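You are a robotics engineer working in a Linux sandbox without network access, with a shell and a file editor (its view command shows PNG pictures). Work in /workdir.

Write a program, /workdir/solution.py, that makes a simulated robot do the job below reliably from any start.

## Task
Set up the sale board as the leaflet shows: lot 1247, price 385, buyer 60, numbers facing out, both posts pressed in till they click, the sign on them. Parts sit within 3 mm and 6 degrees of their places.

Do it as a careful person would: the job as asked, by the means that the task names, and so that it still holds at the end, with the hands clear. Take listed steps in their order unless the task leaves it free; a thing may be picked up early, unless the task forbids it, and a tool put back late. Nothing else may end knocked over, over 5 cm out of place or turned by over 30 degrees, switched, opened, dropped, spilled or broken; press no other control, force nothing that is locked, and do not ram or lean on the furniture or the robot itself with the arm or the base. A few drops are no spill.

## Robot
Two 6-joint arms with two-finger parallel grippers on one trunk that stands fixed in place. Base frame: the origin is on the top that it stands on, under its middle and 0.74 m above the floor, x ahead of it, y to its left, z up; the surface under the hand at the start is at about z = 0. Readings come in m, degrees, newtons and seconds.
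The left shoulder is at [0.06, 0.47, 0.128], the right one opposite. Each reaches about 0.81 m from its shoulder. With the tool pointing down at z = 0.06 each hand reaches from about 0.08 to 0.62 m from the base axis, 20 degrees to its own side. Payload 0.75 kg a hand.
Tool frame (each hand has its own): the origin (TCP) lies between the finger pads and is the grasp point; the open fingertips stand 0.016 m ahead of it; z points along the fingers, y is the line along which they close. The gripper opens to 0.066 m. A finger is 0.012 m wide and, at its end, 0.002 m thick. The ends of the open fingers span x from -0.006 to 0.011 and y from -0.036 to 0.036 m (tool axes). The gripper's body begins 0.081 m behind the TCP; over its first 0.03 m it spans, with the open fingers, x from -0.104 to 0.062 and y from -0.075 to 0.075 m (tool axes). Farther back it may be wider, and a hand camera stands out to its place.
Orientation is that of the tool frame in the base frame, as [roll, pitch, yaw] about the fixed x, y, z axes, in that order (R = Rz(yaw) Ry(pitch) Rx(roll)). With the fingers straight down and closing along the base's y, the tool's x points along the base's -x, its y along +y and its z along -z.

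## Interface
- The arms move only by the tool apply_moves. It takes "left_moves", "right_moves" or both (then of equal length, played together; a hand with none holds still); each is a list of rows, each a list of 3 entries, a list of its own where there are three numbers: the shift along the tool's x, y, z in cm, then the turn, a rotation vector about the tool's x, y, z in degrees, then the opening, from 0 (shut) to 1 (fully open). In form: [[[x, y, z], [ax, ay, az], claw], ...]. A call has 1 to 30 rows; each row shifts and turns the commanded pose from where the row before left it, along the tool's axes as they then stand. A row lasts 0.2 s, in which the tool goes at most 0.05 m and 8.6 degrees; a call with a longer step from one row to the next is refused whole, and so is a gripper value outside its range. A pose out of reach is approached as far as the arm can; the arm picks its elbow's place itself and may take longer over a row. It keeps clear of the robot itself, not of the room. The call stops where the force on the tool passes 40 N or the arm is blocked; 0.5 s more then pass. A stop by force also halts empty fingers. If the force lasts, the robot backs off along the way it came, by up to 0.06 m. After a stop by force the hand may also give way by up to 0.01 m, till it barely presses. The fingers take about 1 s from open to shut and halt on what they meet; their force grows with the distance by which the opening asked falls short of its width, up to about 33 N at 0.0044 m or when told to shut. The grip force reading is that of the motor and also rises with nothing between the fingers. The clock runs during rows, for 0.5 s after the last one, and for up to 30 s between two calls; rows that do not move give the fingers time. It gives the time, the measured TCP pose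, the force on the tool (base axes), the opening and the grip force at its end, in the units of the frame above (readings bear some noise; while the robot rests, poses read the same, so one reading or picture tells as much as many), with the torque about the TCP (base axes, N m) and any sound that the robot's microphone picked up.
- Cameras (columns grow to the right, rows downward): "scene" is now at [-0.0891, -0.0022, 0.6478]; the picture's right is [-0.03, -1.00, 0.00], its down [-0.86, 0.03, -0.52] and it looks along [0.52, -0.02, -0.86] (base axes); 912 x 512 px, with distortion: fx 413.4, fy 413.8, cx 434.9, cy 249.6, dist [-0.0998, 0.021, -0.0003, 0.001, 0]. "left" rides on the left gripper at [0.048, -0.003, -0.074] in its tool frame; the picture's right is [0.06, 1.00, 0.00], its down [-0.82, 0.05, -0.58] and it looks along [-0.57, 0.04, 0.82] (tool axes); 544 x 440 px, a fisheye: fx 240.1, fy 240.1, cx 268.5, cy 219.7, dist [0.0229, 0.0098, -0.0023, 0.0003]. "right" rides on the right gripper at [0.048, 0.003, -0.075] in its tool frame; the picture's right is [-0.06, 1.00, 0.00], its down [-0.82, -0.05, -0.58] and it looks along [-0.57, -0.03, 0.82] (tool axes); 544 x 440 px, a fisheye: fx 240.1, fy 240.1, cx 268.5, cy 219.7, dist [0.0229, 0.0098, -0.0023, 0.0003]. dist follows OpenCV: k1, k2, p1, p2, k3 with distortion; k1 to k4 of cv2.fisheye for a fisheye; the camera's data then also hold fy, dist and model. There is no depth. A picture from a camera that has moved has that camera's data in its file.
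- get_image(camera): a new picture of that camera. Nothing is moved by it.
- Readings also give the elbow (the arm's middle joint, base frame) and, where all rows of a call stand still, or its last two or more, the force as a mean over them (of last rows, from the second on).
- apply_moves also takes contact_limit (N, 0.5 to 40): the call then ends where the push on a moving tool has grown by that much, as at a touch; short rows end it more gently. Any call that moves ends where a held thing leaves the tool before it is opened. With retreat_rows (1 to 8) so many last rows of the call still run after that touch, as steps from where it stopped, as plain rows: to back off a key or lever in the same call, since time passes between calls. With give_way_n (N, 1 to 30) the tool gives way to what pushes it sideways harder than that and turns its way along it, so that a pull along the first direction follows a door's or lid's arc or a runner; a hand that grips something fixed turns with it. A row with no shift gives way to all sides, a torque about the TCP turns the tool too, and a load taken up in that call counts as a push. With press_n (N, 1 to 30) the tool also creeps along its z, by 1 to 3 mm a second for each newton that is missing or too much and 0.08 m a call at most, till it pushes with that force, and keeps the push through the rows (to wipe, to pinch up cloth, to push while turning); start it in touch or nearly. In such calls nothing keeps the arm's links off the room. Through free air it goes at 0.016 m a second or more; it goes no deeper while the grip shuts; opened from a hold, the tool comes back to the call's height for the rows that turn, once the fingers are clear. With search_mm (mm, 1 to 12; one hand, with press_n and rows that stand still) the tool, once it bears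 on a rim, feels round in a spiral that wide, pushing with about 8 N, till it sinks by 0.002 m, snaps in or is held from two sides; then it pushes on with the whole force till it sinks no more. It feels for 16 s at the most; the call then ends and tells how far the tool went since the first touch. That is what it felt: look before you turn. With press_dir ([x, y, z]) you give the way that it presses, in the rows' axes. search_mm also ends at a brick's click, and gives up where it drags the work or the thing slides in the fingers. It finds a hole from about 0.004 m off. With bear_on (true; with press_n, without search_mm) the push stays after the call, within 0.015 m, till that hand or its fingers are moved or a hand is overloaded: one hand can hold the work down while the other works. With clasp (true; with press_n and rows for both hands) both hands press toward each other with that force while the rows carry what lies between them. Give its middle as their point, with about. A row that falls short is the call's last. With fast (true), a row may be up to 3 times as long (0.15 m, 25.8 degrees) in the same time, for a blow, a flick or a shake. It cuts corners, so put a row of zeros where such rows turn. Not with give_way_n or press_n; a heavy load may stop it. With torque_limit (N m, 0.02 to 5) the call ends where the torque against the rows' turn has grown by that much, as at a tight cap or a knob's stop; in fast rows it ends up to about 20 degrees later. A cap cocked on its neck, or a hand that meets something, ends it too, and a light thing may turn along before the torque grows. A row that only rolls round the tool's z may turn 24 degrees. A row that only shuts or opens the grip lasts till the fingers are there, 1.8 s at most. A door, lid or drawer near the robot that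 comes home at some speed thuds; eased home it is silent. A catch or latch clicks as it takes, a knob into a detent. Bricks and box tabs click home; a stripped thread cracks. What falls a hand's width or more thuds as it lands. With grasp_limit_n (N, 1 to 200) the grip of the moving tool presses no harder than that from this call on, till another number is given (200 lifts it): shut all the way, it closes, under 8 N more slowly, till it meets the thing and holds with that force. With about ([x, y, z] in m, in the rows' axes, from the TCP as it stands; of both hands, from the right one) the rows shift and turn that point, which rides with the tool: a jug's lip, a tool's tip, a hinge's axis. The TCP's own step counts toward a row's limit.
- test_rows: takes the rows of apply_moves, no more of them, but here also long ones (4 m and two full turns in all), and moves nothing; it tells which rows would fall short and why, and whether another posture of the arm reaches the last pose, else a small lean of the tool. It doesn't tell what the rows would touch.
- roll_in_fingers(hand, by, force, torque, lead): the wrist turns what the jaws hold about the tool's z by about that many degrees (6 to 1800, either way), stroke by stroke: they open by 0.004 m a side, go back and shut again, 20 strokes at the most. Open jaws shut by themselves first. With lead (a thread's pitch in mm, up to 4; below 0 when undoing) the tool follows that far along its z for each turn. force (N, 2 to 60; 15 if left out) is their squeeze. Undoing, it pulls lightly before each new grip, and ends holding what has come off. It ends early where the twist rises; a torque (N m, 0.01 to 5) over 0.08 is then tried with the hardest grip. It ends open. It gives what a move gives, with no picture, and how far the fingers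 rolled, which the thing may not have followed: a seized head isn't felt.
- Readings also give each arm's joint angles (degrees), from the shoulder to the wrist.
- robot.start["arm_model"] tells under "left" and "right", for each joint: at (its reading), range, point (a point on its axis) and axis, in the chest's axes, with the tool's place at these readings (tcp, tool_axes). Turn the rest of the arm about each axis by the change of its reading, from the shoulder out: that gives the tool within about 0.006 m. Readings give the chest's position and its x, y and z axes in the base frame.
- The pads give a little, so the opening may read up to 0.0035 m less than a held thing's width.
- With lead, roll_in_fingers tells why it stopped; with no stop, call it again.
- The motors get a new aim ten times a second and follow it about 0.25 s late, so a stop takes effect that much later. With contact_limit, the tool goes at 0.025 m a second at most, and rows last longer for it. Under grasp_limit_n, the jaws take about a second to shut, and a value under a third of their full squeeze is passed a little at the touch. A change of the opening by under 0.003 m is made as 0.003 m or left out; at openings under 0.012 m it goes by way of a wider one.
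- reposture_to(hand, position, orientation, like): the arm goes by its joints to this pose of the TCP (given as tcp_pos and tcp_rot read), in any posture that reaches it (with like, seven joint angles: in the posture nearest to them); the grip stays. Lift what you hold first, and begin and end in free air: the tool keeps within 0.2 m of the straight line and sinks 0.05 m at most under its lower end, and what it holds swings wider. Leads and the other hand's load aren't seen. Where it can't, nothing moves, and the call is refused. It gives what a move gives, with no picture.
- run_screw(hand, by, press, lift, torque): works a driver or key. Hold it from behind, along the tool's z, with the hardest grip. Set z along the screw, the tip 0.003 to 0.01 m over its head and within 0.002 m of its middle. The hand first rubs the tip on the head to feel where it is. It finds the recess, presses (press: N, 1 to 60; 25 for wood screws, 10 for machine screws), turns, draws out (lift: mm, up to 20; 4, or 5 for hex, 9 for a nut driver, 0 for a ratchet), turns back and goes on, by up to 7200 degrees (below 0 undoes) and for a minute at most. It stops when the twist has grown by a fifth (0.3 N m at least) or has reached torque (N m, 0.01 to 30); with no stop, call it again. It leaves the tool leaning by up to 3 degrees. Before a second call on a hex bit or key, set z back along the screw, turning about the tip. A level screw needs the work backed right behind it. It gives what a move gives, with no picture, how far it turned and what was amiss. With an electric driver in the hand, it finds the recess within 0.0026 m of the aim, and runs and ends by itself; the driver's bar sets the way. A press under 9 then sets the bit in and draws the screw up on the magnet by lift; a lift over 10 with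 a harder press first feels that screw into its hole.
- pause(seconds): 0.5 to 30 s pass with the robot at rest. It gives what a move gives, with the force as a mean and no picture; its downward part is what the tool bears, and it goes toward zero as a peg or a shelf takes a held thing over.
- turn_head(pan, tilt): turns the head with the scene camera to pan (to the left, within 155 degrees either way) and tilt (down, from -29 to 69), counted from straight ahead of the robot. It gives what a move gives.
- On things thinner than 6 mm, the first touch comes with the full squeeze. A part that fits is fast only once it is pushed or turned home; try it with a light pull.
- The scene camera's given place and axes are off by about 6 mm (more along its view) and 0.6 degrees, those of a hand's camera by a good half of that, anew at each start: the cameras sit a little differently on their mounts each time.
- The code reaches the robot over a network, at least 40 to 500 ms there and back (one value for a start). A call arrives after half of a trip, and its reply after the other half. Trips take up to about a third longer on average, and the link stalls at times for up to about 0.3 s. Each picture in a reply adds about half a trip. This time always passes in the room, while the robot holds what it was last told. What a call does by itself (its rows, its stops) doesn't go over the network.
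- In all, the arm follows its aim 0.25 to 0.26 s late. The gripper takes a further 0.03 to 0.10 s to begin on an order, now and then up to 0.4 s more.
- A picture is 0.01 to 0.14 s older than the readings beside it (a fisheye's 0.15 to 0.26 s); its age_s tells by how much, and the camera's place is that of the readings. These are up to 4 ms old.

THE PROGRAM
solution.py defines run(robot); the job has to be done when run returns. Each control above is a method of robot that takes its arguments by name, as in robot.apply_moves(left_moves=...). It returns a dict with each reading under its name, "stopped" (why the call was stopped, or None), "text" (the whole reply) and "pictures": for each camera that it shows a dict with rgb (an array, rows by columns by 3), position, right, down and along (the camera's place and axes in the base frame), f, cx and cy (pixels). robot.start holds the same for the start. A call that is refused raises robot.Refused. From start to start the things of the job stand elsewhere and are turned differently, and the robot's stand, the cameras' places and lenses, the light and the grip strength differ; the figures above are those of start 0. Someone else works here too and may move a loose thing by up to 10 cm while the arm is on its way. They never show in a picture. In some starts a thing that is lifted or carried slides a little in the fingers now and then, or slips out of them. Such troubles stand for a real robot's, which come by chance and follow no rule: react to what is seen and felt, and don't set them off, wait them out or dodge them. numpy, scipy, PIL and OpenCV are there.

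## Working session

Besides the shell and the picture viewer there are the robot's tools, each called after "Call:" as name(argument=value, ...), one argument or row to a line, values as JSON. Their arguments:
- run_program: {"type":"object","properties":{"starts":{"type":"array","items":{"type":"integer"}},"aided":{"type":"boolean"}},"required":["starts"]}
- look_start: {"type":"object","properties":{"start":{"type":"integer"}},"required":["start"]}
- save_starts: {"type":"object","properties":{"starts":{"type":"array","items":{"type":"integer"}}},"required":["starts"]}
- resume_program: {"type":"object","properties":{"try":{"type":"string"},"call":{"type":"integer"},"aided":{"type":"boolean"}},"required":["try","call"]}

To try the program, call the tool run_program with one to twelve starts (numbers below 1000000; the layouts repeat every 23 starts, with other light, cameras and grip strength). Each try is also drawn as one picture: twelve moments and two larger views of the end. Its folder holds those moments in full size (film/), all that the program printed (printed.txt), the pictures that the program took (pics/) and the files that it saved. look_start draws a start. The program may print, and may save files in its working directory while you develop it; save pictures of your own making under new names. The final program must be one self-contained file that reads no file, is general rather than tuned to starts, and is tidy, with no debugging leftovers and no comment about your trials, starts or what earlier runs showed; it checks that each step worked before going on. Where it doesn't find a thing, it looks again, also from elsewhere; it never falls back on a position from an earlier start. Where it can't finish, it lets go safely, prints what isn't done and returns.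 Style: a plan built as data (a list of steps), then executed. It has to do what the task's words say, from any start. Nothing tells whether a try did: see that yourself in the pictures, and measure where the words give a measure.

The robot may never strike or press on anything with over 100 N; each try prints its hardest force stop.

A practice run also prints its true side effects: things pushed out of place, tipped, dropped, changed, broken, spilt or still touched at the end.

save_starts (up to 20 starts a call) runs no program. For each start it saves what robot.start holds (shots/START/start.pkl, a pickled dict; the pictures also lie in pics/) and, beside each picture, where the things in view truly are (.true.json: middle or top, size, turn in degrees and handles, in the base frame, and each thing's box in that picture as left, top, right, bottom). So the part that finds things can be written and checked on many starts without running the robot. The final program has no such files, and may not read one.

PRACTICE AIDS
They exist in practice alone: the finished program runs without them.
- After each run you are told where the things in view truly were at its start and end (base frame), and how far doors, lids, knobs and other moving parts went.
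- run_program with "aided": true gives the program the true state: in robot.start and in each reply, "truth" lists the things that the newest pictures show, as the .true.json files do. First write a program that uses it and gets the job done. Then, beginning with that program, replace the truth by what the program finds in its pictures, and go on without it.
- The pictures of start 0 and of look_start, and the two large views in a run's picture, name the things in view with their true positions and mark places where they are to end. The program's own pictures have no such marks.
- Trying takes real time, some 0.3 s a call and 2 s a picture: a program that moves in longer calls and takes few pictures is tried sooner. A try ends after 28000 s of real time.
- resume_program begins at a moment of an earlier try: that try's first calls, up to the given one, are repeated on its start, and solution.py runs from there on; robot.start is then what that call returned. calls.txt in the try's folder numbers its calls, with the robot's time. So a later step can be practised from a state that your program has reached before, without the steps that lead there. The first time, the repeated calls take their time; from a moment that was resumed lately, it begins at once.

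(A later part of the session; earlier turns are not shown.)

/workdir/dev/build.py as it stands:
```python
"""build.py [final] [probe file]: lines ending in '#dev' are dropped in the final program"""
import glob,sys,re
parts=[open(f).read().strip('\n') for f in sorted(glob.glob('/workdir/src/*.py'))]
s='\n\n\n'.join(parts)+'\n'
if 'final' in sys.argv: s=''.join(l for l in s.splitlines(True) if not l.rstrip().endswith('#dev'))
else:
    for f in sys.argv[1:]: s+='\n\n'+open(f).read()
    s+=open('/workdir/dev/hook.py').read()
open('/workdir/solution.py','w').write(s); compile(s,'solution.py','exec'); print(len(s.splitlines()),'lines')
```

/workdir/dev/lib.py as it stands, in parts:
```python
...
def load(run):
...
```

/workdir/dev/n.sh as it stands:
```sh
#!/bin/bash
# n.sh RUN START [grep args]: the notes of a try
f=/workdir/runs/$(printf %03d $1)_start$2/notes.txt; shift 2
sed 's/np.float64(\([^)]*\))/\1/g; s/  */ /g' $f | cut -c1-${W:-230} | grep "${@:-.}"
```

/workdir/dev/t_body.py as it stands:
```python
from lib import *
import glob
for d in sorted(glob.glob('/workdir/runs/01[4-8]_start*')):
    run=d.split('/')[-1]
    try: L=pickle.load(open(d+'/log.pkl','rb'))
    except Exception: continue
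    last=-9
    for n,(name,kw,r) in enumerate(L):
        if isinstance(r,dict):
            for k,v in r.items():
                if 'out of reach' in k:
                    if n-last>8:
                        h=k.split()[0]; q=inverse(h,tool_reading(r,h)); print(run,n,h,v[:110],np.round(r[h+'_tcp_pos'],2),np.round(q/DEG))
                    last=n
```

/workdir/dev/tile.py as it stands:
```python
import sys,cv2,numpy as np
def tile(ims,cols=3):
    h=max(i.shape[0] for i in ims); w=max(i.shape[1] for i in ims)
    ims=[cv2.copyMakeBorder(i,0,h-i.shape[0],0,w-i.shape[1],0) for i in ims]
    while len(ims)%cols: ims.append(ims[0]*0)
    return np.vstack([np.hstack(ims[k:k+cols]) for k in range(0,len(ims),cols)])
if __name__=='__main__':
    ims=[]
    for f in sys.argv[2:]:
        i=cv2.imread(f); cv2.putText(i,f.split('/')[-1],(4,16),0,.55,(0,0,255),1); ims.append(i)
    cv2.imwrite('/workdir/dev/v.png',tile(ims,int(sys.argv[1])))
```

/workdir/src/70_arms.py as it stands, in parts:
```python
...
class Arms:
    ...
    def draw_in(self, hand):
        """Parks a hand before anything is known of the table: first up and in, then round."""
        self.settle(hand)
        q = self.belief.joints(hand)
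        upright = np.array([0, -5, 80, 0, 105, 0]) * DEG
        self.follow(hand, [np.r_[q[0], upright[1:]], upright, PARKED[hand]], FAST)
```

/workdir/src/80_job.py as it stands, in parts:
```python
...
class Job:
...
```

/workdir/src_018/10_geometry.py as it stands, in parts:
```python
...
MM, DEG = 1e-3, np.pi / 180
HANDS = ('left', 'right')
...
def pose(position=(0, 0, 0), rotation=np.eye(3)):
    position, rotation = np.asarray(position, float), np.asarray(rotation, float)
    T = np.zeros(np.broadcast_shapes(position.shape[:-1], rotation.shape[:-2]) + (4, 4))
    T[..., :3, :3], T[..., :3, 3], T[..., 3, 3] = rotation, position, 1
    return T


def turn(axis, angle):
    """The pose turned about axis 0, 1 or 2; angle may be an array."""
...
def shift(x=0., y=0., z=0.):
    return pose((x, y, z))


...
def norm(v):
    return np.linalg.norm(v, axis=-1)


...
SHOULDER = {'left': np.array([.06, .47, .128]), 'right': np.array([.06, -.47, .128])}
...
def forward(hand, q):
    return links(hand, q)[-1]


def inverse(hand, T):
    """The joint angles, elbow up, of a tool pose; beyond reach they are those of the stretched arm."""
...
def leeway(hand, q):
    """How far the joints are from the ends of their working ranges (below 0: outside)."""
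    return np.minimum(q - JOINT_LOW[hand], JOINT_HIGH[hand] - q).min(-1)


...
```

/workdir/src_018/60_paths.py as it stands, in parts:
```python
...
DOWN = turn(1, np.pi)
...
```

Call:
run_program(
  starts=[12,13,14,15,16,17,18,19,20,21,22,4],
  aided=true,
)

```text
start 12: the program ran to its end; ended at 1065 s after 536 calls; force stops 0; side effects: none; picture: runs/019_start12/film.png
truly, at the start (base frame, m): stepped board middle [0.356, -0.046, 0.066], turned 3.0 degrees; figure three block middle [0.225, 0.24, 0.028], turned -140.0 degrees; figure one block middle [0.366, 0.316, 0.028], turned 74.0 degrees; figure zero block middle [0.302, 0.421, 0.028], turned 7.0 degrees; figure seven block middle [0.035, 0.227, 0.028], turned -10.0 degrees; figure five block middle [0.13, 0.329, 0.028], turned 150.0 degrees; figure four block middle [0.429, -0.382, 0.028], turned -108.0 degrees; figure six block middle [0.099, -0.294, 0.028], turned -106.0 degrees; figure eight block middle [0.232, -0.478, 0.028], turned -34.0 degrees; figure two block middle [0.315, -0.203, 0.028], turned -84.0 degrees; red sign middle [0.491, 0.252, 0.025], turned -60.0 degrees; brass post middle [0.296, -0.338, 0.052], turned -88.0 degrees; brass post middle [0.298, -0.394, 0.052], turned -88.0 degrees; post holder middle [0.297, -0.366, 0.012], turned -88.0 degrees; leaflet middle [0.598, -0.388, 0.133], turned -89.0 degrees; figure nine block middle [0.305, 0.273, 0.028], turned -87.0 degrees
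truly, at the end (base frame, m): stepped board middle [0.355, -0.067, 0.066], turned -4.0 degrees; figure three block middle [0.378, -0.092, 0.074], turned -4.0 degrees; figure one block middle [0.335, -0.033, 0.112], turned -4.0 degrees; figure zero block middle [0.47, -0.156, 0.036], turned -5.0 degrees; figure seven block middle [0.478, -0.044, 0.112], turned -4.0 degrees; figure five block middle [0.473, -0.1, 0.074], turned -5.0 degrees; figure four block middle [0.429, -0.04, 0.112], turned -4.0 degrees; figure six block middle [0.421, -0.153, 0.036], turned -4.0 degrees; figure eight block middle [0.426, -0.096, 0.074], turned -4.0 degrees; figure two block middle [0.382, -0.037, 0.112], turned -4.0 degrees; red sign middle [0.361, 0.018, 0.173], turned -4.0 degrees; brass post middle [0.242, 0.026, 0.121], turned 145.0 degrees; post holder middle [0.297, -0.366, 0.012], turned -87.0 degrees; figure nine block middle [0.305, 0.273, 0.028], turned -87.0 degrees; dome nut middle [0.135, 0.635, 0.011], turned -56.0 degrees; middle cheek middle [0.265, 0.708, 0.014], turned -90.0 degrees
At the right post: the board does not show where it should.
At the right post: the board does not show where it should.
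At the right post: the board does not show where it should.
At the right post: the board does not show where it should.
At the right post: the board does not show where it should.
At the right post: the board does not show where it should.
The sale board is set up.
calls 537 pictures 182 t 1064.5 cpu 142

start 13: the program ran to its end; ended at 766 s after 390 calls; force stops 0; side effects: none; picture: runs/019_start13/film.png
truly, at the start (base frame, m): stepped board middle [0.299, -0.084, 0.066], turned -88.0 degrees; figure three block middle [0.364, 0.197, 0.028], turned -92.0 degrees; figure one block middle [0.294, 0.325, 0.028], turned -91.0 degrees; figure zero block middle [0.187, 0.304, 0.028], turned 93.0 degrees; figure seven block middle [0.142, 0.178, 0.028], turned -167.0 degrees; figure five block middle [0.305, 0.134, 0.028], turned 95.0 degrees; figure four block middle [0.167, -0.348, 0.028], turned 148.0 degrees; figure six block middle [0.215, -0.288, 0.028], turned 90.0 degrees; figure eight block middle [0.481, -0.187, 0.028], turned 32.0 degrees; figure two block middle [0.127, -0.168, 0.028], turned 140.0 degrees; red sign middle [0.52, 0.198, 0.025], turned -79.0 degrees; brass post middle [0.297, -0.303, 0.052], turned -77.0 degrees; brass post middle [0.31, -0.357, 0.052], turned -77.0 degrees; post holder middle [0.304, -0.33, 0.012], turned -77.0 degrees; middle cheek middle [0.265, 0.659, 0.014], turned -90.0 degrees; outer cheek middle [0.362, 0.653, 0.015], turned -90.0 degrees
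truly, at the end (base frame, m): stepped board middle [0.299, -0.084, 0.066], turned -88.0 degrees; figure three block middle [0.275, -0.109, 0.074], turned -88.0 degrees; figure one block middle [0.33, -0.06, 0.112], turned -88.0 degrees; figure zero block middle [0.223, -0.208, 0.036], turned -88.0 degrees; figure seven block middle [0.335, -0.204, 0.112], turned -88.0 degrees; figure five block middle [0.278, -0.206, 0.074], turned -88.0 degrees; figure four block middle [0.333, -0.156, 0.112], turned -88.0 degrees; figure six block middle [0.221, -0.16, 0.036], turned -88.0 degrees; figure eight block middle [0.277, -0.158, 0.074], turned -88.0 degrees; figure two block middle [0.332, -0.108, 0.112], turned -88.0 degrees; red sign middle [0.383, -0.081, 0.173], turned -88.0 degrees; brass post middle [0.379, 0.039, 0.121], turned -104.0 degrees; brass post middle [0.387, -0.201, 0.121], turned 2.0 degrees; post holder middle [0.303, -0.33, 0.012], turned -78.0 degrees; dome nut middle [0.135, 0.585, 0.011], turned -56.0 degrees; middle cheek middle [0.265, 0.659, 0.014], turned -90.0 degrees
The sale board is set up.
calls 391 pictures 129 t 765.1 cpu 74

start 14: the program ran to its end; ended at 599 s after 437 calls; force stops 0; side effects: none; picture: runs/019_start14/film.png
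truly, at the start (base frame, m): stepped board middle [0.409, -0.026, 0.066], turned 157.0 degrees; figure three block middle [0.083, 0.239, 0.028], turned -100.0 degrees; figure one block middle [0.147, 0.068, 0.028], turned -98.0 degrees; figure zero block middle [0.144, 0.126, 0.028], turned 178.0 degrees; figure seven block middle [0.24, 0.3, 0.028], turned 9.0 degrees; figure five block middle [0.144, 0.357, 0.028], turned 177.0 degrees; figure four block middle [0.424, -0.507, 0.028], turned -27.0 degrees; figure six block middle [0.357, -0.285, 0.028], turned 79.0 degrees; figure eight block middle [0.182, -0.178, 0.028], turned 27.0 degrees; figure two block middle [0.391, -0.362, 0.028], turned -71.0 degrees; red sign middle [0.458, 0.309, 0.025], turned -33.0 degrees; brass post middle [0.171, -0.362, 0.052], turned -52.0 degrees; brass post middle [0.205, -0.406, 0.052], turned -52.0 degrees; leaflet middle [0.629, -0.405, 0.133], turned -90.0 degrees; post holder middle [0.188, -0.384, 0.012], turned -52.0 degrees; figure nine block middle [0.305, 0.273, 0.028], turned -87.0 degrees
truly, at the end (base frame, m): stepped board middle [0.409, -0.026, 0.066], turned 157.0 degrees; figure three block middle [0.395, 0.006, 0.074], turned 158.0 degrees; figure one block middle [0.418, -0.065, 0.112], turned 157.0 degrees; figure zero block middle [0.144, 0.126, 0.028], turned 178.0 degrees; figure seven block middle [0.285, -0.008, 0.112], turned 157.0 degrees; figure five block middle [0.144, 0.357, 0.028], turned 177.0 degrees; figure four block middle [0.329, -0.028, 0.112], turned 158.0 degrees; figure six block middle [0.357, -0.285, 0.028], turned 79.0 degrees; figure eight block middle [0.35, 0.024, 0.074], turned 158.0 degrees; figure two block middle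 [0.374, -0.046, 0.112], turned 157.0 degrees; red sign middle [0.458, 0.309, 0.025], turned -33.0 degrees; brass post middle [0.171, -0.362, 0.052], turned -52.0 degrees; brass post middle [0.205, -0.406, 0.052], turned -52.0 degrees; post holder middle [0.188, -0.384, 0.012], turned -52.0 degrees; figure nine block middle [0.305, 0.273, 0.028], turned -87.0 degrees; dome nut middle [0.135, 0.635, 0.011], turned -56.0 degrees
At the 5 of the price: the left hand does not get to its place.
At the 5 of the price: the left hand was held up on its way.
At the 5 of the price: the left hand does not get to its place.
At the 5 of the price: the left hand was held up on its way.
At the 5 of the price: the left hand does not get to its place.
At the 5 of the price: the left hand does not get to its place.
At the 5 of the price: the left hand does not get to its place.
At the 5 of the price: the left hand does not get to its place.
Not done: the 5 of the price, the 6 of the buyer, the 0 of the buyer, the left post, the right post, the sign.
calls 438 pictures 122 t 598.6 cpu 68

start 15: the program ran to its end; ended at 951 s after 528 calls; force stops 0; side effects: none; picture: runs/019_start15/film.png
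truly, at the start (base frame, m): stepped board middle [0.376, -0.097, 0.066], turned -83.0 degrees; figure three block middle [0.418, 0.129, 0.028], turned -138.0 degrees; figure one block middle [0.077, 0.186, 0.028], turned 98.0 degrees; figure zero block middle [0.249, 0.159, 0.028], turned 154.0 degrees; figure seven block middle [0.208, 0.289, 0.028], turned 146.0 degrees; figure five block middle [0.145, 0.069, 0.028], turned -82.0 degrees; figure four block middle [0.194, -0.175, 0.028], turned -27.0 degrees; figure six block middle [0.089, -0.006, 0.028], turned 45.0 degrees; figure eight block middle [0.422, -0.382, 0.028], turned -26.0 degrees; figure two block middle [0.177, -0.103, 0.028], turned 27.0 degrees; red sign middle [0.472, 0.338, 0.025], turned 93.0 degrees; brass post middle [0.285, -0.332, 0.052], turned -110.0 degrees; brass post middle [0.265, -0.384, 0.052], turned -110.0 degrees; post holder middle [0.275, -0.358, 0.012], turned -110.0 degrees; figure nine block middle [0.305, 0.273, 0.028], turned -87.0 degrees; leaflet middle [0.622, -0.366, 0.133], turned -90.0 degrees
truly, at the end (base frame, m): stepped board middle [0.395, -0.061, 0.066], turned -83.0 degrees; figure three block middle [0.373, -0.089, 0.074], turned -83.0 degrees; figure one block middle [0.424, -0.035, 0.112], turned -83.0 degrees; figure zero block middle [0.33, -0.191, 0.036], turned -83.0 degrees; figure seven block middle [0.441, -0.178, 0.112], turned -83.0 degrees; figure five block middle [0.386, -0.184, 0.074], turned -83.0 degrees; figure four block middle [0.435, -0.13, 0.112], turned -83.0 degrees; figure six block middle [0.324, -0.144, 0.036], turned -83.0 degrees; figure eight block middle [0.379, -0.137, 0.074], turned -83.0 degrees; figure two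 block middle [0.429, -0.082, 0.112], turned -83.0 degrees; red sign middle [0.477, -0.05, 0.173], turned 97.0 degrees; brass post middle [0.463, 0.069, 0.121], turned 128.0 degrees; brass post middle [0.493, -0.169, 0.121], turned -68.0 degrees; post holder middle [0.275, -0.358, 0.012], turned -111.0 degrees; figure nine block middle [0.305, 0.273, 0.028], turned -87.0 degrees; dome nut middle [0.135, 0.635, 0.011], turned -56.0 degrees
At the 1 of the lot: the white block does not show where it should.
The sale board is set up.
calls 529 pictures 164 t 951.1 cpu 102

start 16: the program ran to its end; ended at 706 s after 435 calls; force stops 0; side effects: none; picture: runs/019_start16/film.png
truly, at the start (base frame, m): stepped board middle [0.241, -0.071, 0.066], turned 91.0 degrees; figure three block middle [0.582, 0.146, 0.028], turned -73.0 degrees; figure one block middle [0.212, 0.233, 0.028], turned 6.0 degrees; figure zero block middle [0.082, 0.104, 0.028], turned -42.0 degrees; figure seven block middle [0.381, -0.118, 0.028], turned 96.0 degrees; figure five block middle [0.247, 0.182, 0.028], turned 165.0 degrees; figure four block middle [0.359, -0.287, 0.028], turned 79.0 degrees; figure six block middle [0.193, -0.283, 0.028], turned -156.0 degrees; figure eight block middle [0.221, -0.407, 0.028], turned -83.0 degrees; figure two block middle [0.11, -0.287, 0.028], turned 88.0 degrees; red sign middle [0.245, 0.37, 0.025], turned -160.0 degrees; brass post middle [0.338, -0.372, 0.052], turned -107.0 degrees; brass post middle [0.322, -0.426, 0.052], turned -107.0 degrees; post holder middle [0.33, -0.399, 0.012], turned -107.0 degrees; leaflet middle [0.548, -0.331, 0.133], turned -86.0 degrees; figure nine block middle [0.305, 0.273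, 0.028], turned -87.0 degrees
truly, at the end (base frame, m): stepped board middle [0.241, -0.071, 0.066], turned 91.0 degrees; figure three block middle [0.265, -0.046, 0.074], turned 91.0 degrees; figure one block middle [0.209, -0.094, 0.112], turned 91.0 degrees; figure zero block middle [0.32, 0.051, 0.036], turned 91.0 degrees; figure seven block middle [0.209, 0.05, 0.112], turned 91.0 degrees; figure five block middle [0.264, 0.051, 0.074], turned 91.0 degrees; figure four block middle [0.208, 0.002, 0.112], turned 90.0 degrees; figure six block middle [0.32, 0.002, 0.036], turned 91.0 degrees; figure eight block middle [0.265, 0.002, 0.074], turned 90.0 degrees; figure two block middle [0.209, -0.047, 0.112], turned 91.0 degrees; red sign middle [0.157, -0.072, 0.173], turned -89.0 degrees; brass post middle [0.159, -0.192, 0.121], turned 105.0 degrees; brass post middle [0.156, 0.048, 0.121], turned -74.0 degrees; post holder middle [0.329, -0.399, 0.012], turned -108.0 degrees; figure nine block middle [0.305, 0.273, 0.028], turned -87.0 degrees; dome nut middle [0.135, 0.635, 0.011], turned -56.0 degrees
At the 2 of the lot: there is no free way for the right hand.
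The sale board is set up.
calls 436 pictures 140 t 705.6 cpu 87

start 17: the program ran to its end; ended at 983 s after 530 calls; force stops 0; side effects: none; picture: runs/019_start17/film.png
truly, at the start (base frame, m): stepped board middle [0.294, 0.03, 0.066], turned -95.0 degrees; figure three block middle [0.11, 0.025, 0.028], turned 42.0 degrees; figure one block middle [0.318, 0.461, 0.028], turned 121.0 degrees; figure zero block middle [0.41, 0.243, 0.028], turned -54.0 degrees; figure seven block middle [0.194, 0.324, 0.028], turned 59.0 degrees; figure five block middle [0.121, 0.19, 0.028], turned 121.0 degrees; figure four block middle [0.398, -0.213, 0.028], turned 77.0 degrees; figure six block middle [0.144, -0.319, 0.028], turned -27.0 degrees; figure eight block middle [0.294, -0.188, 0.028], turned -38.0 degrees; figure two block middle [0.162, -0.264, 0.028], turned 162.0 degrees; red sign middle [0.518, 0.303, 0.025], turned 81.0 degrees; brass post middle [0.278, -0.281, 0.052], turned -122.0 degrees; brass post middle [0.248, -0.329, 0.052], turned -122.0 degrees; post holder middle [0.263, -0.305, 0.012], turned -122.0 degrees; leaflet middle [0.57, -0.326, 0.133], turned -91.0 degrees; figure nine block middle [0.255, 0.323, 0.028], turned -87.0 degrees
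truly, at the end (base frame, m): stepped board middle [0.294, 0.03, 0.066], turned -95.0 degrees; figure three block middle [0.267, 0.007, 0.074], turned -95.0 degrees; figure one block middle [0.327, 0.051, 0.112], turned -95.0 degrees; figure zero block middle [0.204, -0.084, 0.036], turned -95.0 degrees; figure seven block middle [0.316, -0.092, 0.112], turned -94.0 degrees; figure five block middle [0.259, -0.088, 0.074], turned -95.0 degrees; figure four block middle [0.319, -0.046, 0.112], turned -95.0 degrees; figure six block middle [0.208, -0.037, 0.036], turned -95.0 degrees; figure eight block middle [0.263, -0.041, 0.074], turned -94.0 degrees; figure two block middle [0.323, 0.002, 0.112], turned -95.0 degrees; red sign middle [0.377, 0.024, 0.173], turned -95.0 degrees; brass post middle [0.368, -0.096, 0.121], turned 160.0 degrees; brass post middle [0.387, 0.143, 0.121], turned -126.0 degrees; figure nine block middle [0.255, 0.323, 0.028], turned -87.0 degrees; post holder middle [0.263, -0.305, 0.012], turned -122.0 degrees; dome nut middle [0.085, 0.685, 0.011], turned -56.0 degrees
At the left post: the right hand does not get to its place.
At the left post: the right hand does not get to its place.
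The sale board is set up.
calls 531 pictures 158 t 982.7 cpu 81

start 18: the program ran to its end; ended at 1107 s after 643 calls; force stops 0; side effects: none; picture: runs/019_start18/film.png
truly, at the start (base frame, m): stepped board middle [0.339, -0.043, 0.066], turned -101.0 degrees; figure three block middle [0.081, 0.037, 0.028], turned 19.0 degrees; figure one block middle [0.167, 0.102, 0.028], turned -67.0 degrees; figure zero block middle [0.083, 0.148, 0.028], turned -25.0 degrees; figure seven block middle [0.273, 0.391, 0.028], turned -37.0 degrees; figure five block middle [0.159, 0.261, 0.028], turned 92.0 degrees; figure four block middle [0.417, -0.321, 0.028], turned -133.0 degrees; figure six block middle [0.17, -0.336, 0.028], turned -131.0 degrees; figure eight block middle [0.05, -0.09, 0.028], turned 106.0 degrees; figure two block middle [0.168, -0.266, 0.028], turned 12.0 degrees; red sign middle [0.543, 0.355, 0.025], turned -79.0 degrees; brass post middle [0.341, -0.303, 0.052], turned -103.0 degrees; brass post middle [0.328, -0.357, 0.052], turned -103.0 degrees; post holder middle [0.335, -0.33, 0.012], turned -103.0 degrees; figure nine block middle [0.305, 0.273, 0.028], turned -87.0 degrees; leaflet middle [0.608, -0.348, 0.133], turned -92.0 degrees
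truly, at the end (base frame, m): stepped board middle [0.34, -0.043, 0.066], turned -101.0 degrees; figure three block middle [0.311, -0.064, 0.074], turned -101.0 degrees; figure one block middle [0.375, -0.027, 0.112], turned -101.0 degrees; figure zero block middle [0.238, -0.148, 0.036], turned -101.0 degrees; figure seven block middle [0.348, -0.169, 0.112], turned -101.0 degrees; figure five block middle [0.294, -0.158, 0.074], turned -101.0 degrees; figure four block middle [0.358, -0.122, 0.112], turned -101.0 degrees; figure six block middle [0.248, -0.101, 0.036], turned -101.0 degrees; figure eight block middle [0.302, -0.111, 0.074], turned -100.0 degrees; figure two block middle [0.366, -0.074, 0.112], turned -100.0 degrees; red sign middle [0.422, -0.059, 0.173], turned -101.0 degrees; brass post middle [0.444, 0.059, 0.121], turned 135.0 degrees; brass post middle [0.4, -0.177, 0.121], turned 170.0 degrees; post holder middle [0.335, -0.33, 0.012], turned -103.0 degrees; figure nine block middle [0.305, 0.273, 0.028], turned -87.0 degrees; dome nut middle [0.135, 0.635, 0.011], turned -56.0 degrees
At the 1 of the lot: the white block does not show where it should.
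At the 1 of the lot: the 1 of the lot was not found.
At the 1 of the lot: the 1 of the lot was not found.
At the 1 of the lot: the 1 of the lot was not found.
The sale board is set up.
calls 644 pictures 216 t 1107.3 cpu 140

start 19: the program ran to its end; ended at 528 s after 295 calls; force stops 0; side effects: none; picture: runs/019_start19/film.png
truly, at the start (base frame, m): stepped board middle [0.293, -0.074, 0.066], turned 177.0 degrees; figure three block middle [0.565, 0.082, 0.028], turned 15.0 degrees; figure one block middle [0.277, 0.152, 0.028], turned 20.0 degrees; figure zero block middle [0.274, 0.078, 0.028], turned 24.0 degrees; figure seven block middle [0.222, 0.333, 0.028], turned -19.0 degrees; figure five block middle [0.148, 0.363, 0.028], turned -160.0 degrees; figure four block middle [0.207, -0.246, 0.028], turned 42.0 degrees; figure six block middle [0.386, -0.214, 0.028], turned -161.0 degrees; figure eight block middle [0.323, -0.519, 0.028], turned -136.0 degrees; figure two block middle [0.36, -0.437, 0.028], turned 32.0 degrees; red sign middle [0.382, 0.292, 0.025], turned -87.0 degrees; brass post middle [0.206, -0.344, 0.052], turned -117.0 degrees; brass post middle [0.18, -0.394, 0.052], turned -117.0 degrees; post holder middle [0.193, -0.369, 0.012], turned -117.0 degrees; outer cheek middle [0.362, 0.653, 0.015], turned -90.0 degrees; plate rest middle [0.315, 0.655, 0.006], turned -90.0 degrees
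truly, at the end (base frame, m): stepped board middle [0.293, -0.074, 0.066], turned 177.0 degrees; figure three block middle [0.269, -0.049, 0.074], turned 178.0 degrees; figure one block middle [0.315, -0.107, 0.112], turned 178.0 degrees; figure zero block middle [0.274, 0.078, 0.028], turned 24.0 degrees; figure seven block middle [0.171, -0.1, 0.112], turned 177.0 degrees; figure five block middle [0.148, 0.363, 0.028], turned -160.0 degrees; figure four block middle [0.219, -0.102, 0.112], turned 177.0 degrees; figure six block middle [0.386, -0.214, 0.028], turned -161.0 degrees; figure eight block middle [0.221, -0.047, 0.074], turned 177.0 degrees; figure two block middle [0.267, -0.105, 0.112], turned 177.0 degrees; red sign middle [0.382, 0.292, 0.025], turned -87.0 degrees; brass post middle [0.206, -0.344, 0.052], turned -117.0 degrees; brass post middle [0.18, -0.394, 0.052], turned -117.0 degrees; post holder middle [0.193, -0.369, 0.012], turned -117.0 degrees; dome nut middle [0.135, 0.585, 0.011], turned -56.0 degrees; middle cheek middle [0.265, 0.658, 0.014], turned -90.0 degrees
At the 5 of the price: the left hand was held up on its way.
At the 5 of the price: the left hand was held up on its way.
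At the 5 of the price: the left hand was held up on its way.
At the 5 of the price: the left hand was held up on its way.
At the 5 of the price: the left hand was held up on its way.
At the 5 of the price: the left hand was held up on its way.
At the 5 of the price: the left hand was held up on its way.
At the 5 of the price: the left hand was held up on its way.
Not done: the 5 of the price, the 6 of the buyer, the 0 of the buyer, the left post, the right post, the sign.
calls 296 pictures 91 t 528.2 cpu 58

start 20: the program ran to its end; ended at 724 s after 428 calls; force stops 0; side effects: none; picture: runs/019_start20/film.png
truly, at the start (base frame, m): stepped board middle [0.269, -0.056, 0.066], turned 3.0 degrees; figure three block middle [0.22, 0.282, 0.028], turned 83.0 degrees; figure one block middle [0.118, 0.353, 0.028], turned -66.0 degrees; figure zero block middle [0.036, 0.172, 0.028], turned 31.0 degrees; figure seven block middle [0.284, 0.317, 0.028], turned 51.0 degrees; figure five block middle [0.343, 0.299, 0.028], turned 49.0 degrees; figure four block middle [0.398, -0.364, 0.028], turned -66.0 degrees; figure six block middle [0.295, -0.249, 0.028], turned 69.0 degrees; figure eight block middle [0.358, -0.203, 0.028], turned -122.0 degrees; figure two block middle [0.065, -0.235, 0.028], turned -7.0 degrees; red sign middle [0.414, 0.133, 0.025], turned 14.0 degrees; brass post middle [0.224, -0.33, 0.052], turned -66.0 degrees; brass post middle [0.246, -0.382, 0.052], turned -66.0 degrees; leaflet middle [0.563, -0.447, 0.133], turned -89.0 degrees; outer cheek middle [0.312, 0.653, 0.015], turned -90.0 degrees; post holder middle [0.235, -0.356, 0.012], turned -66.0 degrees
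truly, at the end (base frame, m): stepped board middle [0.269, -0.056, 0.066], turned 3.0 degrees; figure three block middle [0.295, -0.079, 0.074], turned 3.0 degrees; figure one block middle [0.245, -0.025, 0.112], turned 3.0 degrees; figure zero block middle [0.394, -0.129, 0.036], turned 3.0 degrees; figure seven block middle [0.388, -0.018, 0.112], turned 3.0 degrees; figure five block middle [0.39, -0.074, 0.074], turned 3.0 degrees; figure four block middle [0.34, -0.021, 0.112], turned 3.0 degrees; figure six block middle [0.345, -0.133, 0.036], turned 3.0 degrees; figure eight block middle [0.342, -0.077, 0.074], turned 3.0 degrees; figure two block middle [0.292, -0.023, 0.112], turned 3.0 degrees; red sign middle [0.265, 0.029, 0.173], turned 3.0 degrees; brass post middle [0.145, 0.022, 0.121], turned -163.0 degrees; brass post middle [0.384, 0.034, 0.121], turned -88.0 degrees; post holder middle [0.234, -0.356, 0.012], turned -67.0 degrees; middle cheek middle [0.215, 0.658, 0.014], turned -90.0 degrees; outer cheek middle [0.312, 0.653, 0.015], turned -90.0 degrees
The sale board is set up.
calls 429 pictures 140 t 724.3 cpu 85

start 21: the program ran to its end; ended at 752 s after 402 calls; force stops 0; side effects: none; picture: runs/019_start21/film.png
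truly, at the start (base frame, m): stepped board middle [0.393, -0.071, 0.066], turned -88.0 degrees; figure three block middle [0.452, 0.214, 0.028], turned 110.0 degrees; figure one block middle [0.163, 0.069, 0.028], turned 125.0 degrees; figure zero block middle [0.587, 0.252, 0.028], turned 105.0 degrees; figure seven block middle [0.23, 0.04, 0.028], turned 18.0 degrees; figure five block middle [0.171, 0.151, 0.028], turned 166.0 degrees; figure four block middle [0.077, -0.34, 0.028], turned 48.0 degrees; figure six block middle [0.207, -0.197, 0.028], turned 125.0 degrees; figure eight block middle [0.061, -0.12, 0.028], turned -31.0 degrees; figure two block middle [0.401, -0.351, 0.028], turned 25.0 degrees; red sign middle [0.227, 0.437, 0.025], turned 53.0 degrees; brass post middle [0.252, -0.322, 0.052], turned -106.0 degrees; brass post middle [0.236, -0.376, 0.052], turned -106.0 degrees; leaflet middle [0.629, -0.405, 0.133], turned -90.0 degrees; post holder middle [0.244, -0.349, 0.012], turned -106.0 degrees; figure nine block middle [0.305, 0.273, 0.028], turned -87.0 degrees
truly, at the end (base frame, m): stepped board middle [0.393, -0.071, 0.066], turned -88.0 degrees; figure three block middle [0.369, -0.097, 0.074], turned -88.0 degrees; figure one block middle [0.423, -0.046, 0.112], turned -88.0 degrees; figure zero block middle [0.316, -0.195, 0.036], turned -88.0 degrees; figure seven block middle [0.428, -0.191, 0.112], turned -88.0 degrees; figure five block middle [0.372, -0.193, 0.074], turned -88.0 degrees; figure four block middle [0.427, -0.143, 0.112], turned -88.0 degrees; figure six block middle [0.315, -0.147, 0.036], turned -88.0 degrees; figure eight block middle [0.371, -0.145, 0.074], turned -88.0 degrees; figure two block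 middle [0.425, -0.095, 0.112], turned -88.0 degrees; red sign middle [0.476, -0.068, 0.173], turned 92.0 degrees; brass post middle [0.472, 0.052, 0.121], turned 153.0 degrees; brass post middle [0.481, -0.188, 0.121], turned 47.0 degrees; post holder middle [0.244, -0.349, 0.012], turned -106.0 degrees; figure nine block middle [0.305, 0.273, 0.028], turned -87.0 degrees; dome nut middle [0.135, 0.635, 0.011], turned -56.0 degrees
The sale board is set up.
calls 403 pictures 135 t 751.3 cpu 84

start 22: the program ran to its end; ended at 769 s after 446 calls; force stops 0; side effects: none; picture: runs/019_start22/film.png
truly, at the start (base frame, m): stepped board middle [0.359, 0.015, 0.066], turned 99.0 degrees; figure three block middle [0.222, 0.252, 0.028], turned 63.0 degrees; figure one block middle [0.13, 0.106, 0.028], turned 88.0 degrees; figure zero block middle [0.028, 0.311, 0.028], turned -144.0 degrees; figure seven block middle [0.334, 0.387, 0.028], turned 134.0 degrees; figure five block middle [0.244, 0.337, 0.028], turned -93.0 degrees; figure four block middle [0.385, -0.42, 0.028], turned -32.0 degrees; figure six block middle [0.19, -0.37, 0.028], turned 3.0 degrees; figure eight block middle [0.215, -0.206, 0.028], turned -159.0 degrees; figure two block middle [0.276, -0.255, 0.028], turned 119.0 degrees; red sign middle [0.526, 0.264, 0.025], turned -173.0 degrees; brass post middle [0.349, -0.292, 0.052], turned -90.0 degrees; brass post middle [0.349, -0.348, 0.052], turned -90.0 degrees; post holder middle [0.349, -0.32, 0.012], turned -90.0 degrees; figure nine block middle [0.305, 0.273, 0.028], turned -87.0 degrees; outer cheek middle [0.362, 0.703, 0.015], turned -90.0 degrees
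truly, at the end (base frame, m): stepped board middle [0.359, 0.014, 0.066], turned 99.0 degrees; figure three block middle [0.378, 0.043, 0.074], turned 99.0 degrees; figure one block middle [0.33, -0.013, 0.112], turned 99.0 degrees; figure zero block middle [0.418, 0.147, 0.036], turned 99.0 degrees; figure seven block middle [0.307, 0.129, 0.112], turned 99.0 degrees; figure five block middle [0.363, 0.138, 0.074], turned 99.0 degrees; figure six block middle [0.426, 0.099, 0.036], turned 100.0 degrees; figure eight block middle [0.37, 0.091, 0.074], turned 99.0 degrees; figure two block middle [0.323, 0.034, 0.112], turned 99.0 degrees; red sign middle [0.275, 0.002, 0.173], turned 99.0 degrees; brass post middle [0.294, -0.117, 0.121], turned 158.0 degrees; brass post middle [0.257, 0.12, 0.121], turned -67.0 degrees; figure nine block middle [0.305, 0.273, 0.028], turned -87.0 degrees; post holder middle [0.35, -0.32, 0.012], turned -89.0 degrees; dome nut middle [0.135, 0.635, 0.011], turned -56.0 degrees; middle cheek middle [0.265, 0.708, 0.014], turned -90.0 degrees
The sale board is set up.
calls 447 pictures 141 t 769.0 cpu 74

start 4: the program ran to its end; ended at 922 s after 452 calls; force stops 0; side effects: none; picture: runs/019_start4/film.png
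truly, at the start (base frame, m): stepped board middle [0.537, -0.017, 0.066], turned -1.0 degrees; figure three block middle [0.153, 0.048, 0.028], turned -105.0 degrees; figure one block middle [0.289, 0.166, 0.028], turned -73.0 degrees; figure zero block middle [0.274, 0.438, 0.028], turned 102.0 degrees; figure seven block middle [0.267, 0.008, 0.028], turned 81.0 degrees; figure five block middle [0.309, 0.079, 0.028], turned -9.0 degrees; figure four block middle [0.45, -0.22, 0.028], turned -96.0 degrees; figure six block middle [0.366, -0.438, 0.028], turned 174.0 degrees; figure eight block middle [0.273, -0.165, 0.028], turned -2.0 degrees; figure two block middle [0.23, -0.228, 0.028], turned 102.0 degrees; red sign middle [0.545, 0.266, 0.025], turned -103.0 degrees; brass post middle [0.363, -0.227, 0.052], turned -88.0 degrees; brass post middle [0.365, -0.283, 0.052], turned -88.0 degrees; post holder middle [0.364, -0.255, 0.012], turned -88.0 degrees; figure nine block middle [0.305, 0.273, 0.028], turned -87.0 degrees; leaflet middle [0.612, -0.387, 0.133], turned -90.0 degrees
truly, at the end (base frame, m): stepped board middle [0.307, -0.004, 0.066], turned -31.0 degrees; figure three block middle [0.316, -0.037, 0.074], turned -31.0 degrees; figure one block middle [0.304, 0.034, 0.112], turned -31.0 degrees; figure zero block middle [0.368, -0.136, 0.036], turned -31.0 degrees; figure seven block middle [0.427, -0.039, 0.112], turned -31.0 degrees; figure five block middle [0.397, -0.088, 0.074], turned -31.0 degrees; figure four block middle [0.385, -0.014, 0.112], turned -31.0 degrees; figure six block middle [0.328, -0.111, 0.036], turned -31.0 degrees; figure eight block middle [0.356, -0.063, 0.074], turned -31.0 degrees; figure two block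 middle [0.344, 0.011, 0.112], turned -30.0 degrees; red sign middle [0.35, 0.068, 0.173], turned -31.0 degrees; brass post middle [0.248, 0.13, 0.121], turned 13.0 degrees; brass post middle [0.453, 0.005, 0.121], turned -136.0 degrees; figure nine block middle [0.305, 0.273, 0.028], turned -87.0 degrees; dome nut middle [0.135, 0.635, 0.011], turned -56.0 degrees; middle cheek middle [0.265, 0.708, 0.014], turned -90.0 degrees
At the 2 of the lot: the yellow block does not show where it should.
At the 4 of the lot: the white block does not show where it should.
The sale board is set up.
calls 453 pictures 154 t 921.8 cpu 107
```

```bash
cd /workdir; cd dev && sed -i "s/01\[4-8\]_start/019_start/; s/if n-last>8:/if n-last>3:/" t_body.py && OMP_NUM_THREADS=1 python t_body.py | cut -c1-200; for s in 12 13 15 16 17 18 20 21 22 4; do echo "--- $s: $(./n.sh 19 $s -E "entered|felt" | sed 's/^[^]]*\] //; s/ \[.*//; s/ :.*//; s/entered //' | tr '\n' ' ')"; done
```

```text
019_start14 225 left row 4 (row 4: the arm would meet the robot's body; short by 0.013 m and 0.0 degrees) [0.15 0.35 0.06] [-43. -26. 150.  -8.  63. -37.]
019_start14 257 left row 3 (row 3: the arm would meet the robot's body; short by 0.012 m and 0.0 degrees) [0.14 0.35 0.08] [-53. -36. 152.  -1.  64. -50.]
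019_start14 268 left row 4 (row 4: the arm would meet the robot's body; short by 0.013 m and 0.0 degrees) [0.15 0.35 0.06] [-42. -26. 150.  -8.  64. -37.]
019_start14 300 left row 4 (row 4: the arm would meet the robot's body; short by 0.012 m and 0.0 degrees) [0.14 0.35 0.08] [-53. -36. 152.  -1.  64. -50.]
019_start14 311 left row 4 (row 4: the arm would meet the robot's body; short by 0.013 m and 0.0 degrees) [0.15 0.35 0.06] [-43. -27. 150.  -8.  63. -37.]
019_start14 345 left row 4 (row 4: the arm would meet the robot's body; short by 0.012 m and 0.0 degrees) [0.15 0.35 0.06] [-43. -27. 150.  -8.  65. -37.]
019_start14 377 left row 4 (row 4: the arm would meet the robot's body; short by 0.012 m and 0.0 degrees) [0.15 0.35 0.06] [-43. -27. 150.  -8.  64. -37.]
019_start14 409 left row 3 (row 3: the arm would meet the robot's body; short by 0.003 m and 0.0 degrees) [0.15 0.35 0.07] [-42. -27. 150.  -8.  65. -37.]
019_start19 210 left row 3 (row 3: the arm would meet the robot's body; short by 0.009 m and 0.0 degrees) [0.16 0.36 0.08] [-37. -29. 148.  -8.  69. -43.]
019_start19 222 left row 3 (row 3: the arm would meet the robot's body; short by 0.012 m and 0.0 degrees) [0.16 0.36 0.07] [-31. -22. 146. -13.  72. 146.]
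019_start19 233 left row 2 (row 2: the arm would meet the robot's body; short by 0.009 m and 0.0 degrees) [0.16 0.36 0.08] [-37. -30. 148.  -8.  69. -43.]
019_start19 244 left row 2 (row 2: the arm would meet the robot's body; short by 0.008 m and 0.0 degrees) [0.16 0.36 0.08] [-38. -30. 148.  -8.  69. -43.]
019_start19 256 left row 3 (row 3: the arm would meet the robot's body; short by 0.012 m and 0.0 degrees) [0.16 0.36 0.07] [-31. -22. 146. -13.  72. 146.]
019_start19 267 left row 2 (row 2: the arm would meet the robot's body; short by 0.01 m and 0.0 degrees) [0.16 0.36 0.08] [-38. -30. 148.  -8.  69. -43.]
019_start19 279 left row 3 (row 3: the arm would meet the robot's body; short by 0.012 m and 0.0 degrees) [0.16 0.36 0.07] [-31. -21. 146. -13.  72. 147.]
019_start19 291 left row 3 (row 3: the arm would meet the robot's body; short by 0.012 m and 0.0 degrees) [0.16 0.36 0.07] [-31. -22. 146. -13.  72. 147.]
--- 12: 3.1 3.4 felt 16.2 6.2 11.8 3.6 6.7 5.5 8.9 7.6 7.0 5.3 0.9 0.2 felt 17.3 3.3 0.2 felt 20.8 
--- 13: 5.8 8.5 7.2 7.2 8.5 1.8 6.9 6.4 6.4 7.0 8.9 6.0 7.4 
--- 15: -0.5 3.3 felt 15.3 9.1 7.4 7.0 6.8 1.9 2.5 felt 14.8 2.3 6.8 6.3 5.1 6.2 12.3 8.8 7.3 
--- 16: 2.8 1.7 felt 15.2 8.2 7.0 6.3 7.4 1.0 6.0 7.3 6.5 2.3 6.8 5.8 1.9 1.1 felt 13.6 7.0 
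--- 17: 7.7 7.2 9.3 7.3 8.6 8.2 8.7 1.2 5.5 8.2 1.3 0.6 1.1 felt 24.4 6.7 4.0 
--- 18: 1.2 1.3 felt 9.5 0.9 5.1 7.2 7.3 1.9 8.4 7.7 7.8 5.7 6.5 2.4 1.7 felt 9.8 5.2 5.0 7.1 4.3 
--- 20: 6.2 10.3 6.2 6.9 2.1 2.6 felt 17.7 6.8 6.2 8.0 7.4 3.8 7.7 5.3 7.8 
--- 21: 6.5 3.6 7.5 6.1 7.0 6.2 7.4 6.3 6.9 6.9 5.3 8.2 
--- 22: 4.4 -0.3 1.1 felt 14.9 7.8 6.9 1.8 8.4 3.0 5.8 7.4 2.7 7.5 6.7 6.1 10.7 9.3 
--- 4: 2.8 5.0 7.9 8.0 7.3 8.9 7.3 5.4 7.1 7.8 8.0 7.8 6.1 
```

```bash
cd /workdir && cat > dev/p_body.py <<'E'
def run(robot):
    import pickle
    job = Job(robot); arms, b = job.arms, job.belief
    for hand in HANDS: arms.draw_in(hand)
    out = []
    R = np.random.default_rng(1)
    for hand in HANDS:
        n = 0
        while n < (420 if hand == 'left' else 130):
            near_pole = R.random() < .35
            if near_pole: a = R.uniform(-np.pi/2, np.pi/2); r = R.uniform(.06, .16); p = np.array([r*np.cos(a), r*np.sin(a), R.uniform(.015, .12)])
            else: a = R.uniform(-np.pi, np.pi); r = R.uniform(.10, .21); p = SHOULDER[hand]*(1,1,0) + (r*np.cos(a), r*np.sin(a), R.uniform(.015, .12))
            T = pose(p) @ turn(2, R.uniform(-np.pi, np.pi)) @ turn(1, R.uniform(-60, 60)*DEG) @ DOWN
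            way = np.array([T @ shift(z=-s) for s in np.linspace(.09, 0, 4)])
            q = inverse(hand, way)
            if leeway(hand, q).min() < 0 or abs(forward(hand, q) - way).max() > 1e-4: continue
            n += 1
            mid = forward(hand, np.linspace(inverse(hand, arms.orders[hand]), inverse(hand, shift(z=.08) @ way[0]), 5)[1:])
            rows = [r for r, _ in arms.rows(hand, list(mid) + list(way))]
            try:
                reply = robot.test_rows(**{hand + '_moves': rows})
                out.append((hand, way, {k: v for k, v in reply.items() if k not in ('pictures', 'truth')}))
            except robot.Refused as e: out.append((hand, way, {'text': 'REFUSED ' + str(e)}))
    pickle.dump(out, open('body.pkl', 'wb'))
E
python dev/build.py dev/p_body.py
```

```text
2019 lines
```

Call:
run_program(
  starts=[14],
  aided=true,
)

```text
start 14: the program ran to its end; ended at 42 s after 554 calls; force stops 0; side effects: none; picture: runs/020_start14/film.png
truly, at the start (base frame, m): stepped board middle [0.409, -0.026, 0.066], turned 157.0 degrees; figure three block middle [0.083, 0.239, 0.028], turned -100.0 degrees; figure one block middle [0.147, 0.068, 0.028], turned -98.0 degrees; figure zero block middle [0.144, 0.126, 0.028], turned 178.0 degrees; figure seven block middle [0.24, 0.3, 0.028], turned 9.0 degrees; figure five block middle [0.144, 0.357, 0.028], turned 177.0 degrees; figure four block middle [0.424, -0.507, 0.028], turned -27.0 degrees; figure six block middle [0.357, -0.285, 0.028], turned 79.0 degrees; figure eight block middle [0.182, -0.178, 0.028], turned 27.0 degrees; figure two block middle [0.391, -0.362, 0.028], turned -71.0 degrees; red sign middle [0.458, 0.309, 0.025], turned -33.0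 degrees; brass post middle [0.171, -0.362, 0.052], turned -52.0 degrees; brass post middle [0.205, -0.406, 0.052], turned -52.0 degrees; leaflet middle [0.629, -0.405, 0.133], turned -90.0 degrees; post holder middle [0.188, -0.384, 0.012], turned -52.0 degrees; figure nine block middle [0.305, 0.273, 0.028], turned -87.0 degrees
truly, at the end (base frame, m): stepped board middle [0.409, -0.026, 0.066], turned 157.0 degrees; figure three block middle [0.083, 0.239, 0.028], turned -100.0 degrees; figure one block middle [0.147, 0.068, 0.028], turned -98.0 degrees; figure zero block middle [0.144, 0.126, 0.028], turned 178.0 degrees; figure seven block middle [0.24, 0.3, 0.028], turned 9.0 degrees; figure five block middle [0.144, 0.357, 0.028], turned 177.0 degrees; figure four block middle [0.424, -0.507, 0.028], turned -27.0 degrees; figure six block middle [0.357, -0.285, 0.028], turned 79.0 degrees; figure eight block middle [0.182, -0.178, 0.028], turned 27.0 degrees; figure two block middle [0.391, -0.362, 0.028], turned -71.0 degrees; red sign middle [0.458, 0.309, 0.025], turned -33.0 degrees; brass post middle [0.171, -0.362, 0.052], turned -52.0 degrees; brass post middle [0.205, -0.406, 0.052], turned -52.0 degrees; post holder middle [0.188, -0.384, 0.012], turned -52.0 degrees; figure nine block middle [0.305, 0.273, 0.028], turned -87.0 degrees; dome nut middle [0.135, 0.635, 0.011], turned -56.0 degrees
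calls 555 pictures 0 t 5.9 cpu 2
```

```bash
cd /workdir/dev && cat > t_body3.py <<'E'
from lib import *
import re
O=pickle.load(open('/workdir/runs/020_start14/body.pkl','rb'))
print(len(O)); seen=Counter()
for h,w,r in O:
    k=re.sub(r'[\d.]+','#',r['text'])[:150]
    if not seen[k] and len(seen)<7: print(r['text'][:420])
    seen[k]+=1
print(sorted(seen.values())[::-1])
E
OMP_NUM_THREADS=1 python t_body3.py
```

```text
550
left hand would fall short: row 7, 8 (row 7: the arm would meet the robot's body; short by 0.032 m and 0.0 degrees; no clear posture reaches the last pose from here; it does with the tool turned by [-1.0, 30.0, -2.0] degrees about the base axes)
every row is in reach
left hand would fall short: row 8 (row 8: the arm would meet the robot's body; short by 0.024 m and 0.0 degrees; no clear posture reaches the last pose from here; it does with the tool turned by [-6.0, 11.0, -8.0] degrees about the base axes)
left hand would fall short: row 6, 7, 8 (row 6: the arm would meet the robot's body; short by 0.025 m and 0.0 degrees; no clear posture reaches the last pose from here; it does with the tool turned by [-14.0, 11.0, 24.0] degrees about the base axes)
left hand would fall short: row 5, 6, 7, 8 (row 5: the arm would meet the robot's body; short by 0.021 m and 0.0 degrees; no clear posture reaches the last pose from here)
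left hand would fall short: row 4, 8 (row 4: joint 5 at its end (1 is at the shoulder); short by 0.005 m and 3.0 degrees; no clear posture reaches the last pose from here; it does with the tool turned by [-8.0, -2.0, 13.0] degrees about the base axes)
left hand would fall short: row 4, 5, 6, 7, 8 (row 4: joint 5 at its end (1 is at the shoulder); short by 0.046 m and 13.0 degrees; no clear posture reaches the last pose from here)
[333, 69, 40, 28, 20, 15, 11, 10, 9, 5, 2, 2, 1, 1, 1, 1, 1, 1]
```

```bash
cd /workdir/dev && cat > t_body3.py <<'E'
from lib import *
import re
import matplotlib; matplotlib.use('Agg'); import matplotlib.pyplot as plt
O=pickle.load(open('/workdir/runs/020_start14/body.pkl','rb'))
S=[]
for h,w,r in O:
    t=r['text']; m=re.search(r'fall short: row ([\d, ]+) \(row (\d+): ([^;]*)',t)
    bad=[int(x) for x in m.group(1).split(',')] if m else []
    if m and 'body' not in m.group(3): continue
    for k in range(4): S.append((h,w[k],(k+5) in bad))
pickle.dump(S,open('/tmp/bodyS.pkl','wb'))
fig,ax=plt.subplots(2,3,figsize=(15,9))
for col,back in enumerate((0,.06,.11)):
    for h,T,bad in S:
        p=T[:3,3]-back*T[:3,2]; near=norm(T[:2,3])<.24
        d=norm(p[:2]) if near else norm((p-SHOULDER[h])[:2])
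        ax[int(near),col].plot(d,p[2],'r.' if bad else 'g.',ms=4)
plt.tight_layout(); plt.savefig('v.png',dpi=70)
print(len(S),sum(s[2] for s in S))
E
OMP_NUM_THREADS=1 python t_body3.py
```

```text
Traceback (most recent call last):
  File "/workdir/dev/t_body3.py", line 3, in <module>
    import matplotlib; matplotlib.use('Agg'); import matplotlib.pyplot as plt
    ^^^^^^^^^^^^^^^^^
ModuleNotFoundError: No module named 'matplotlib'
```

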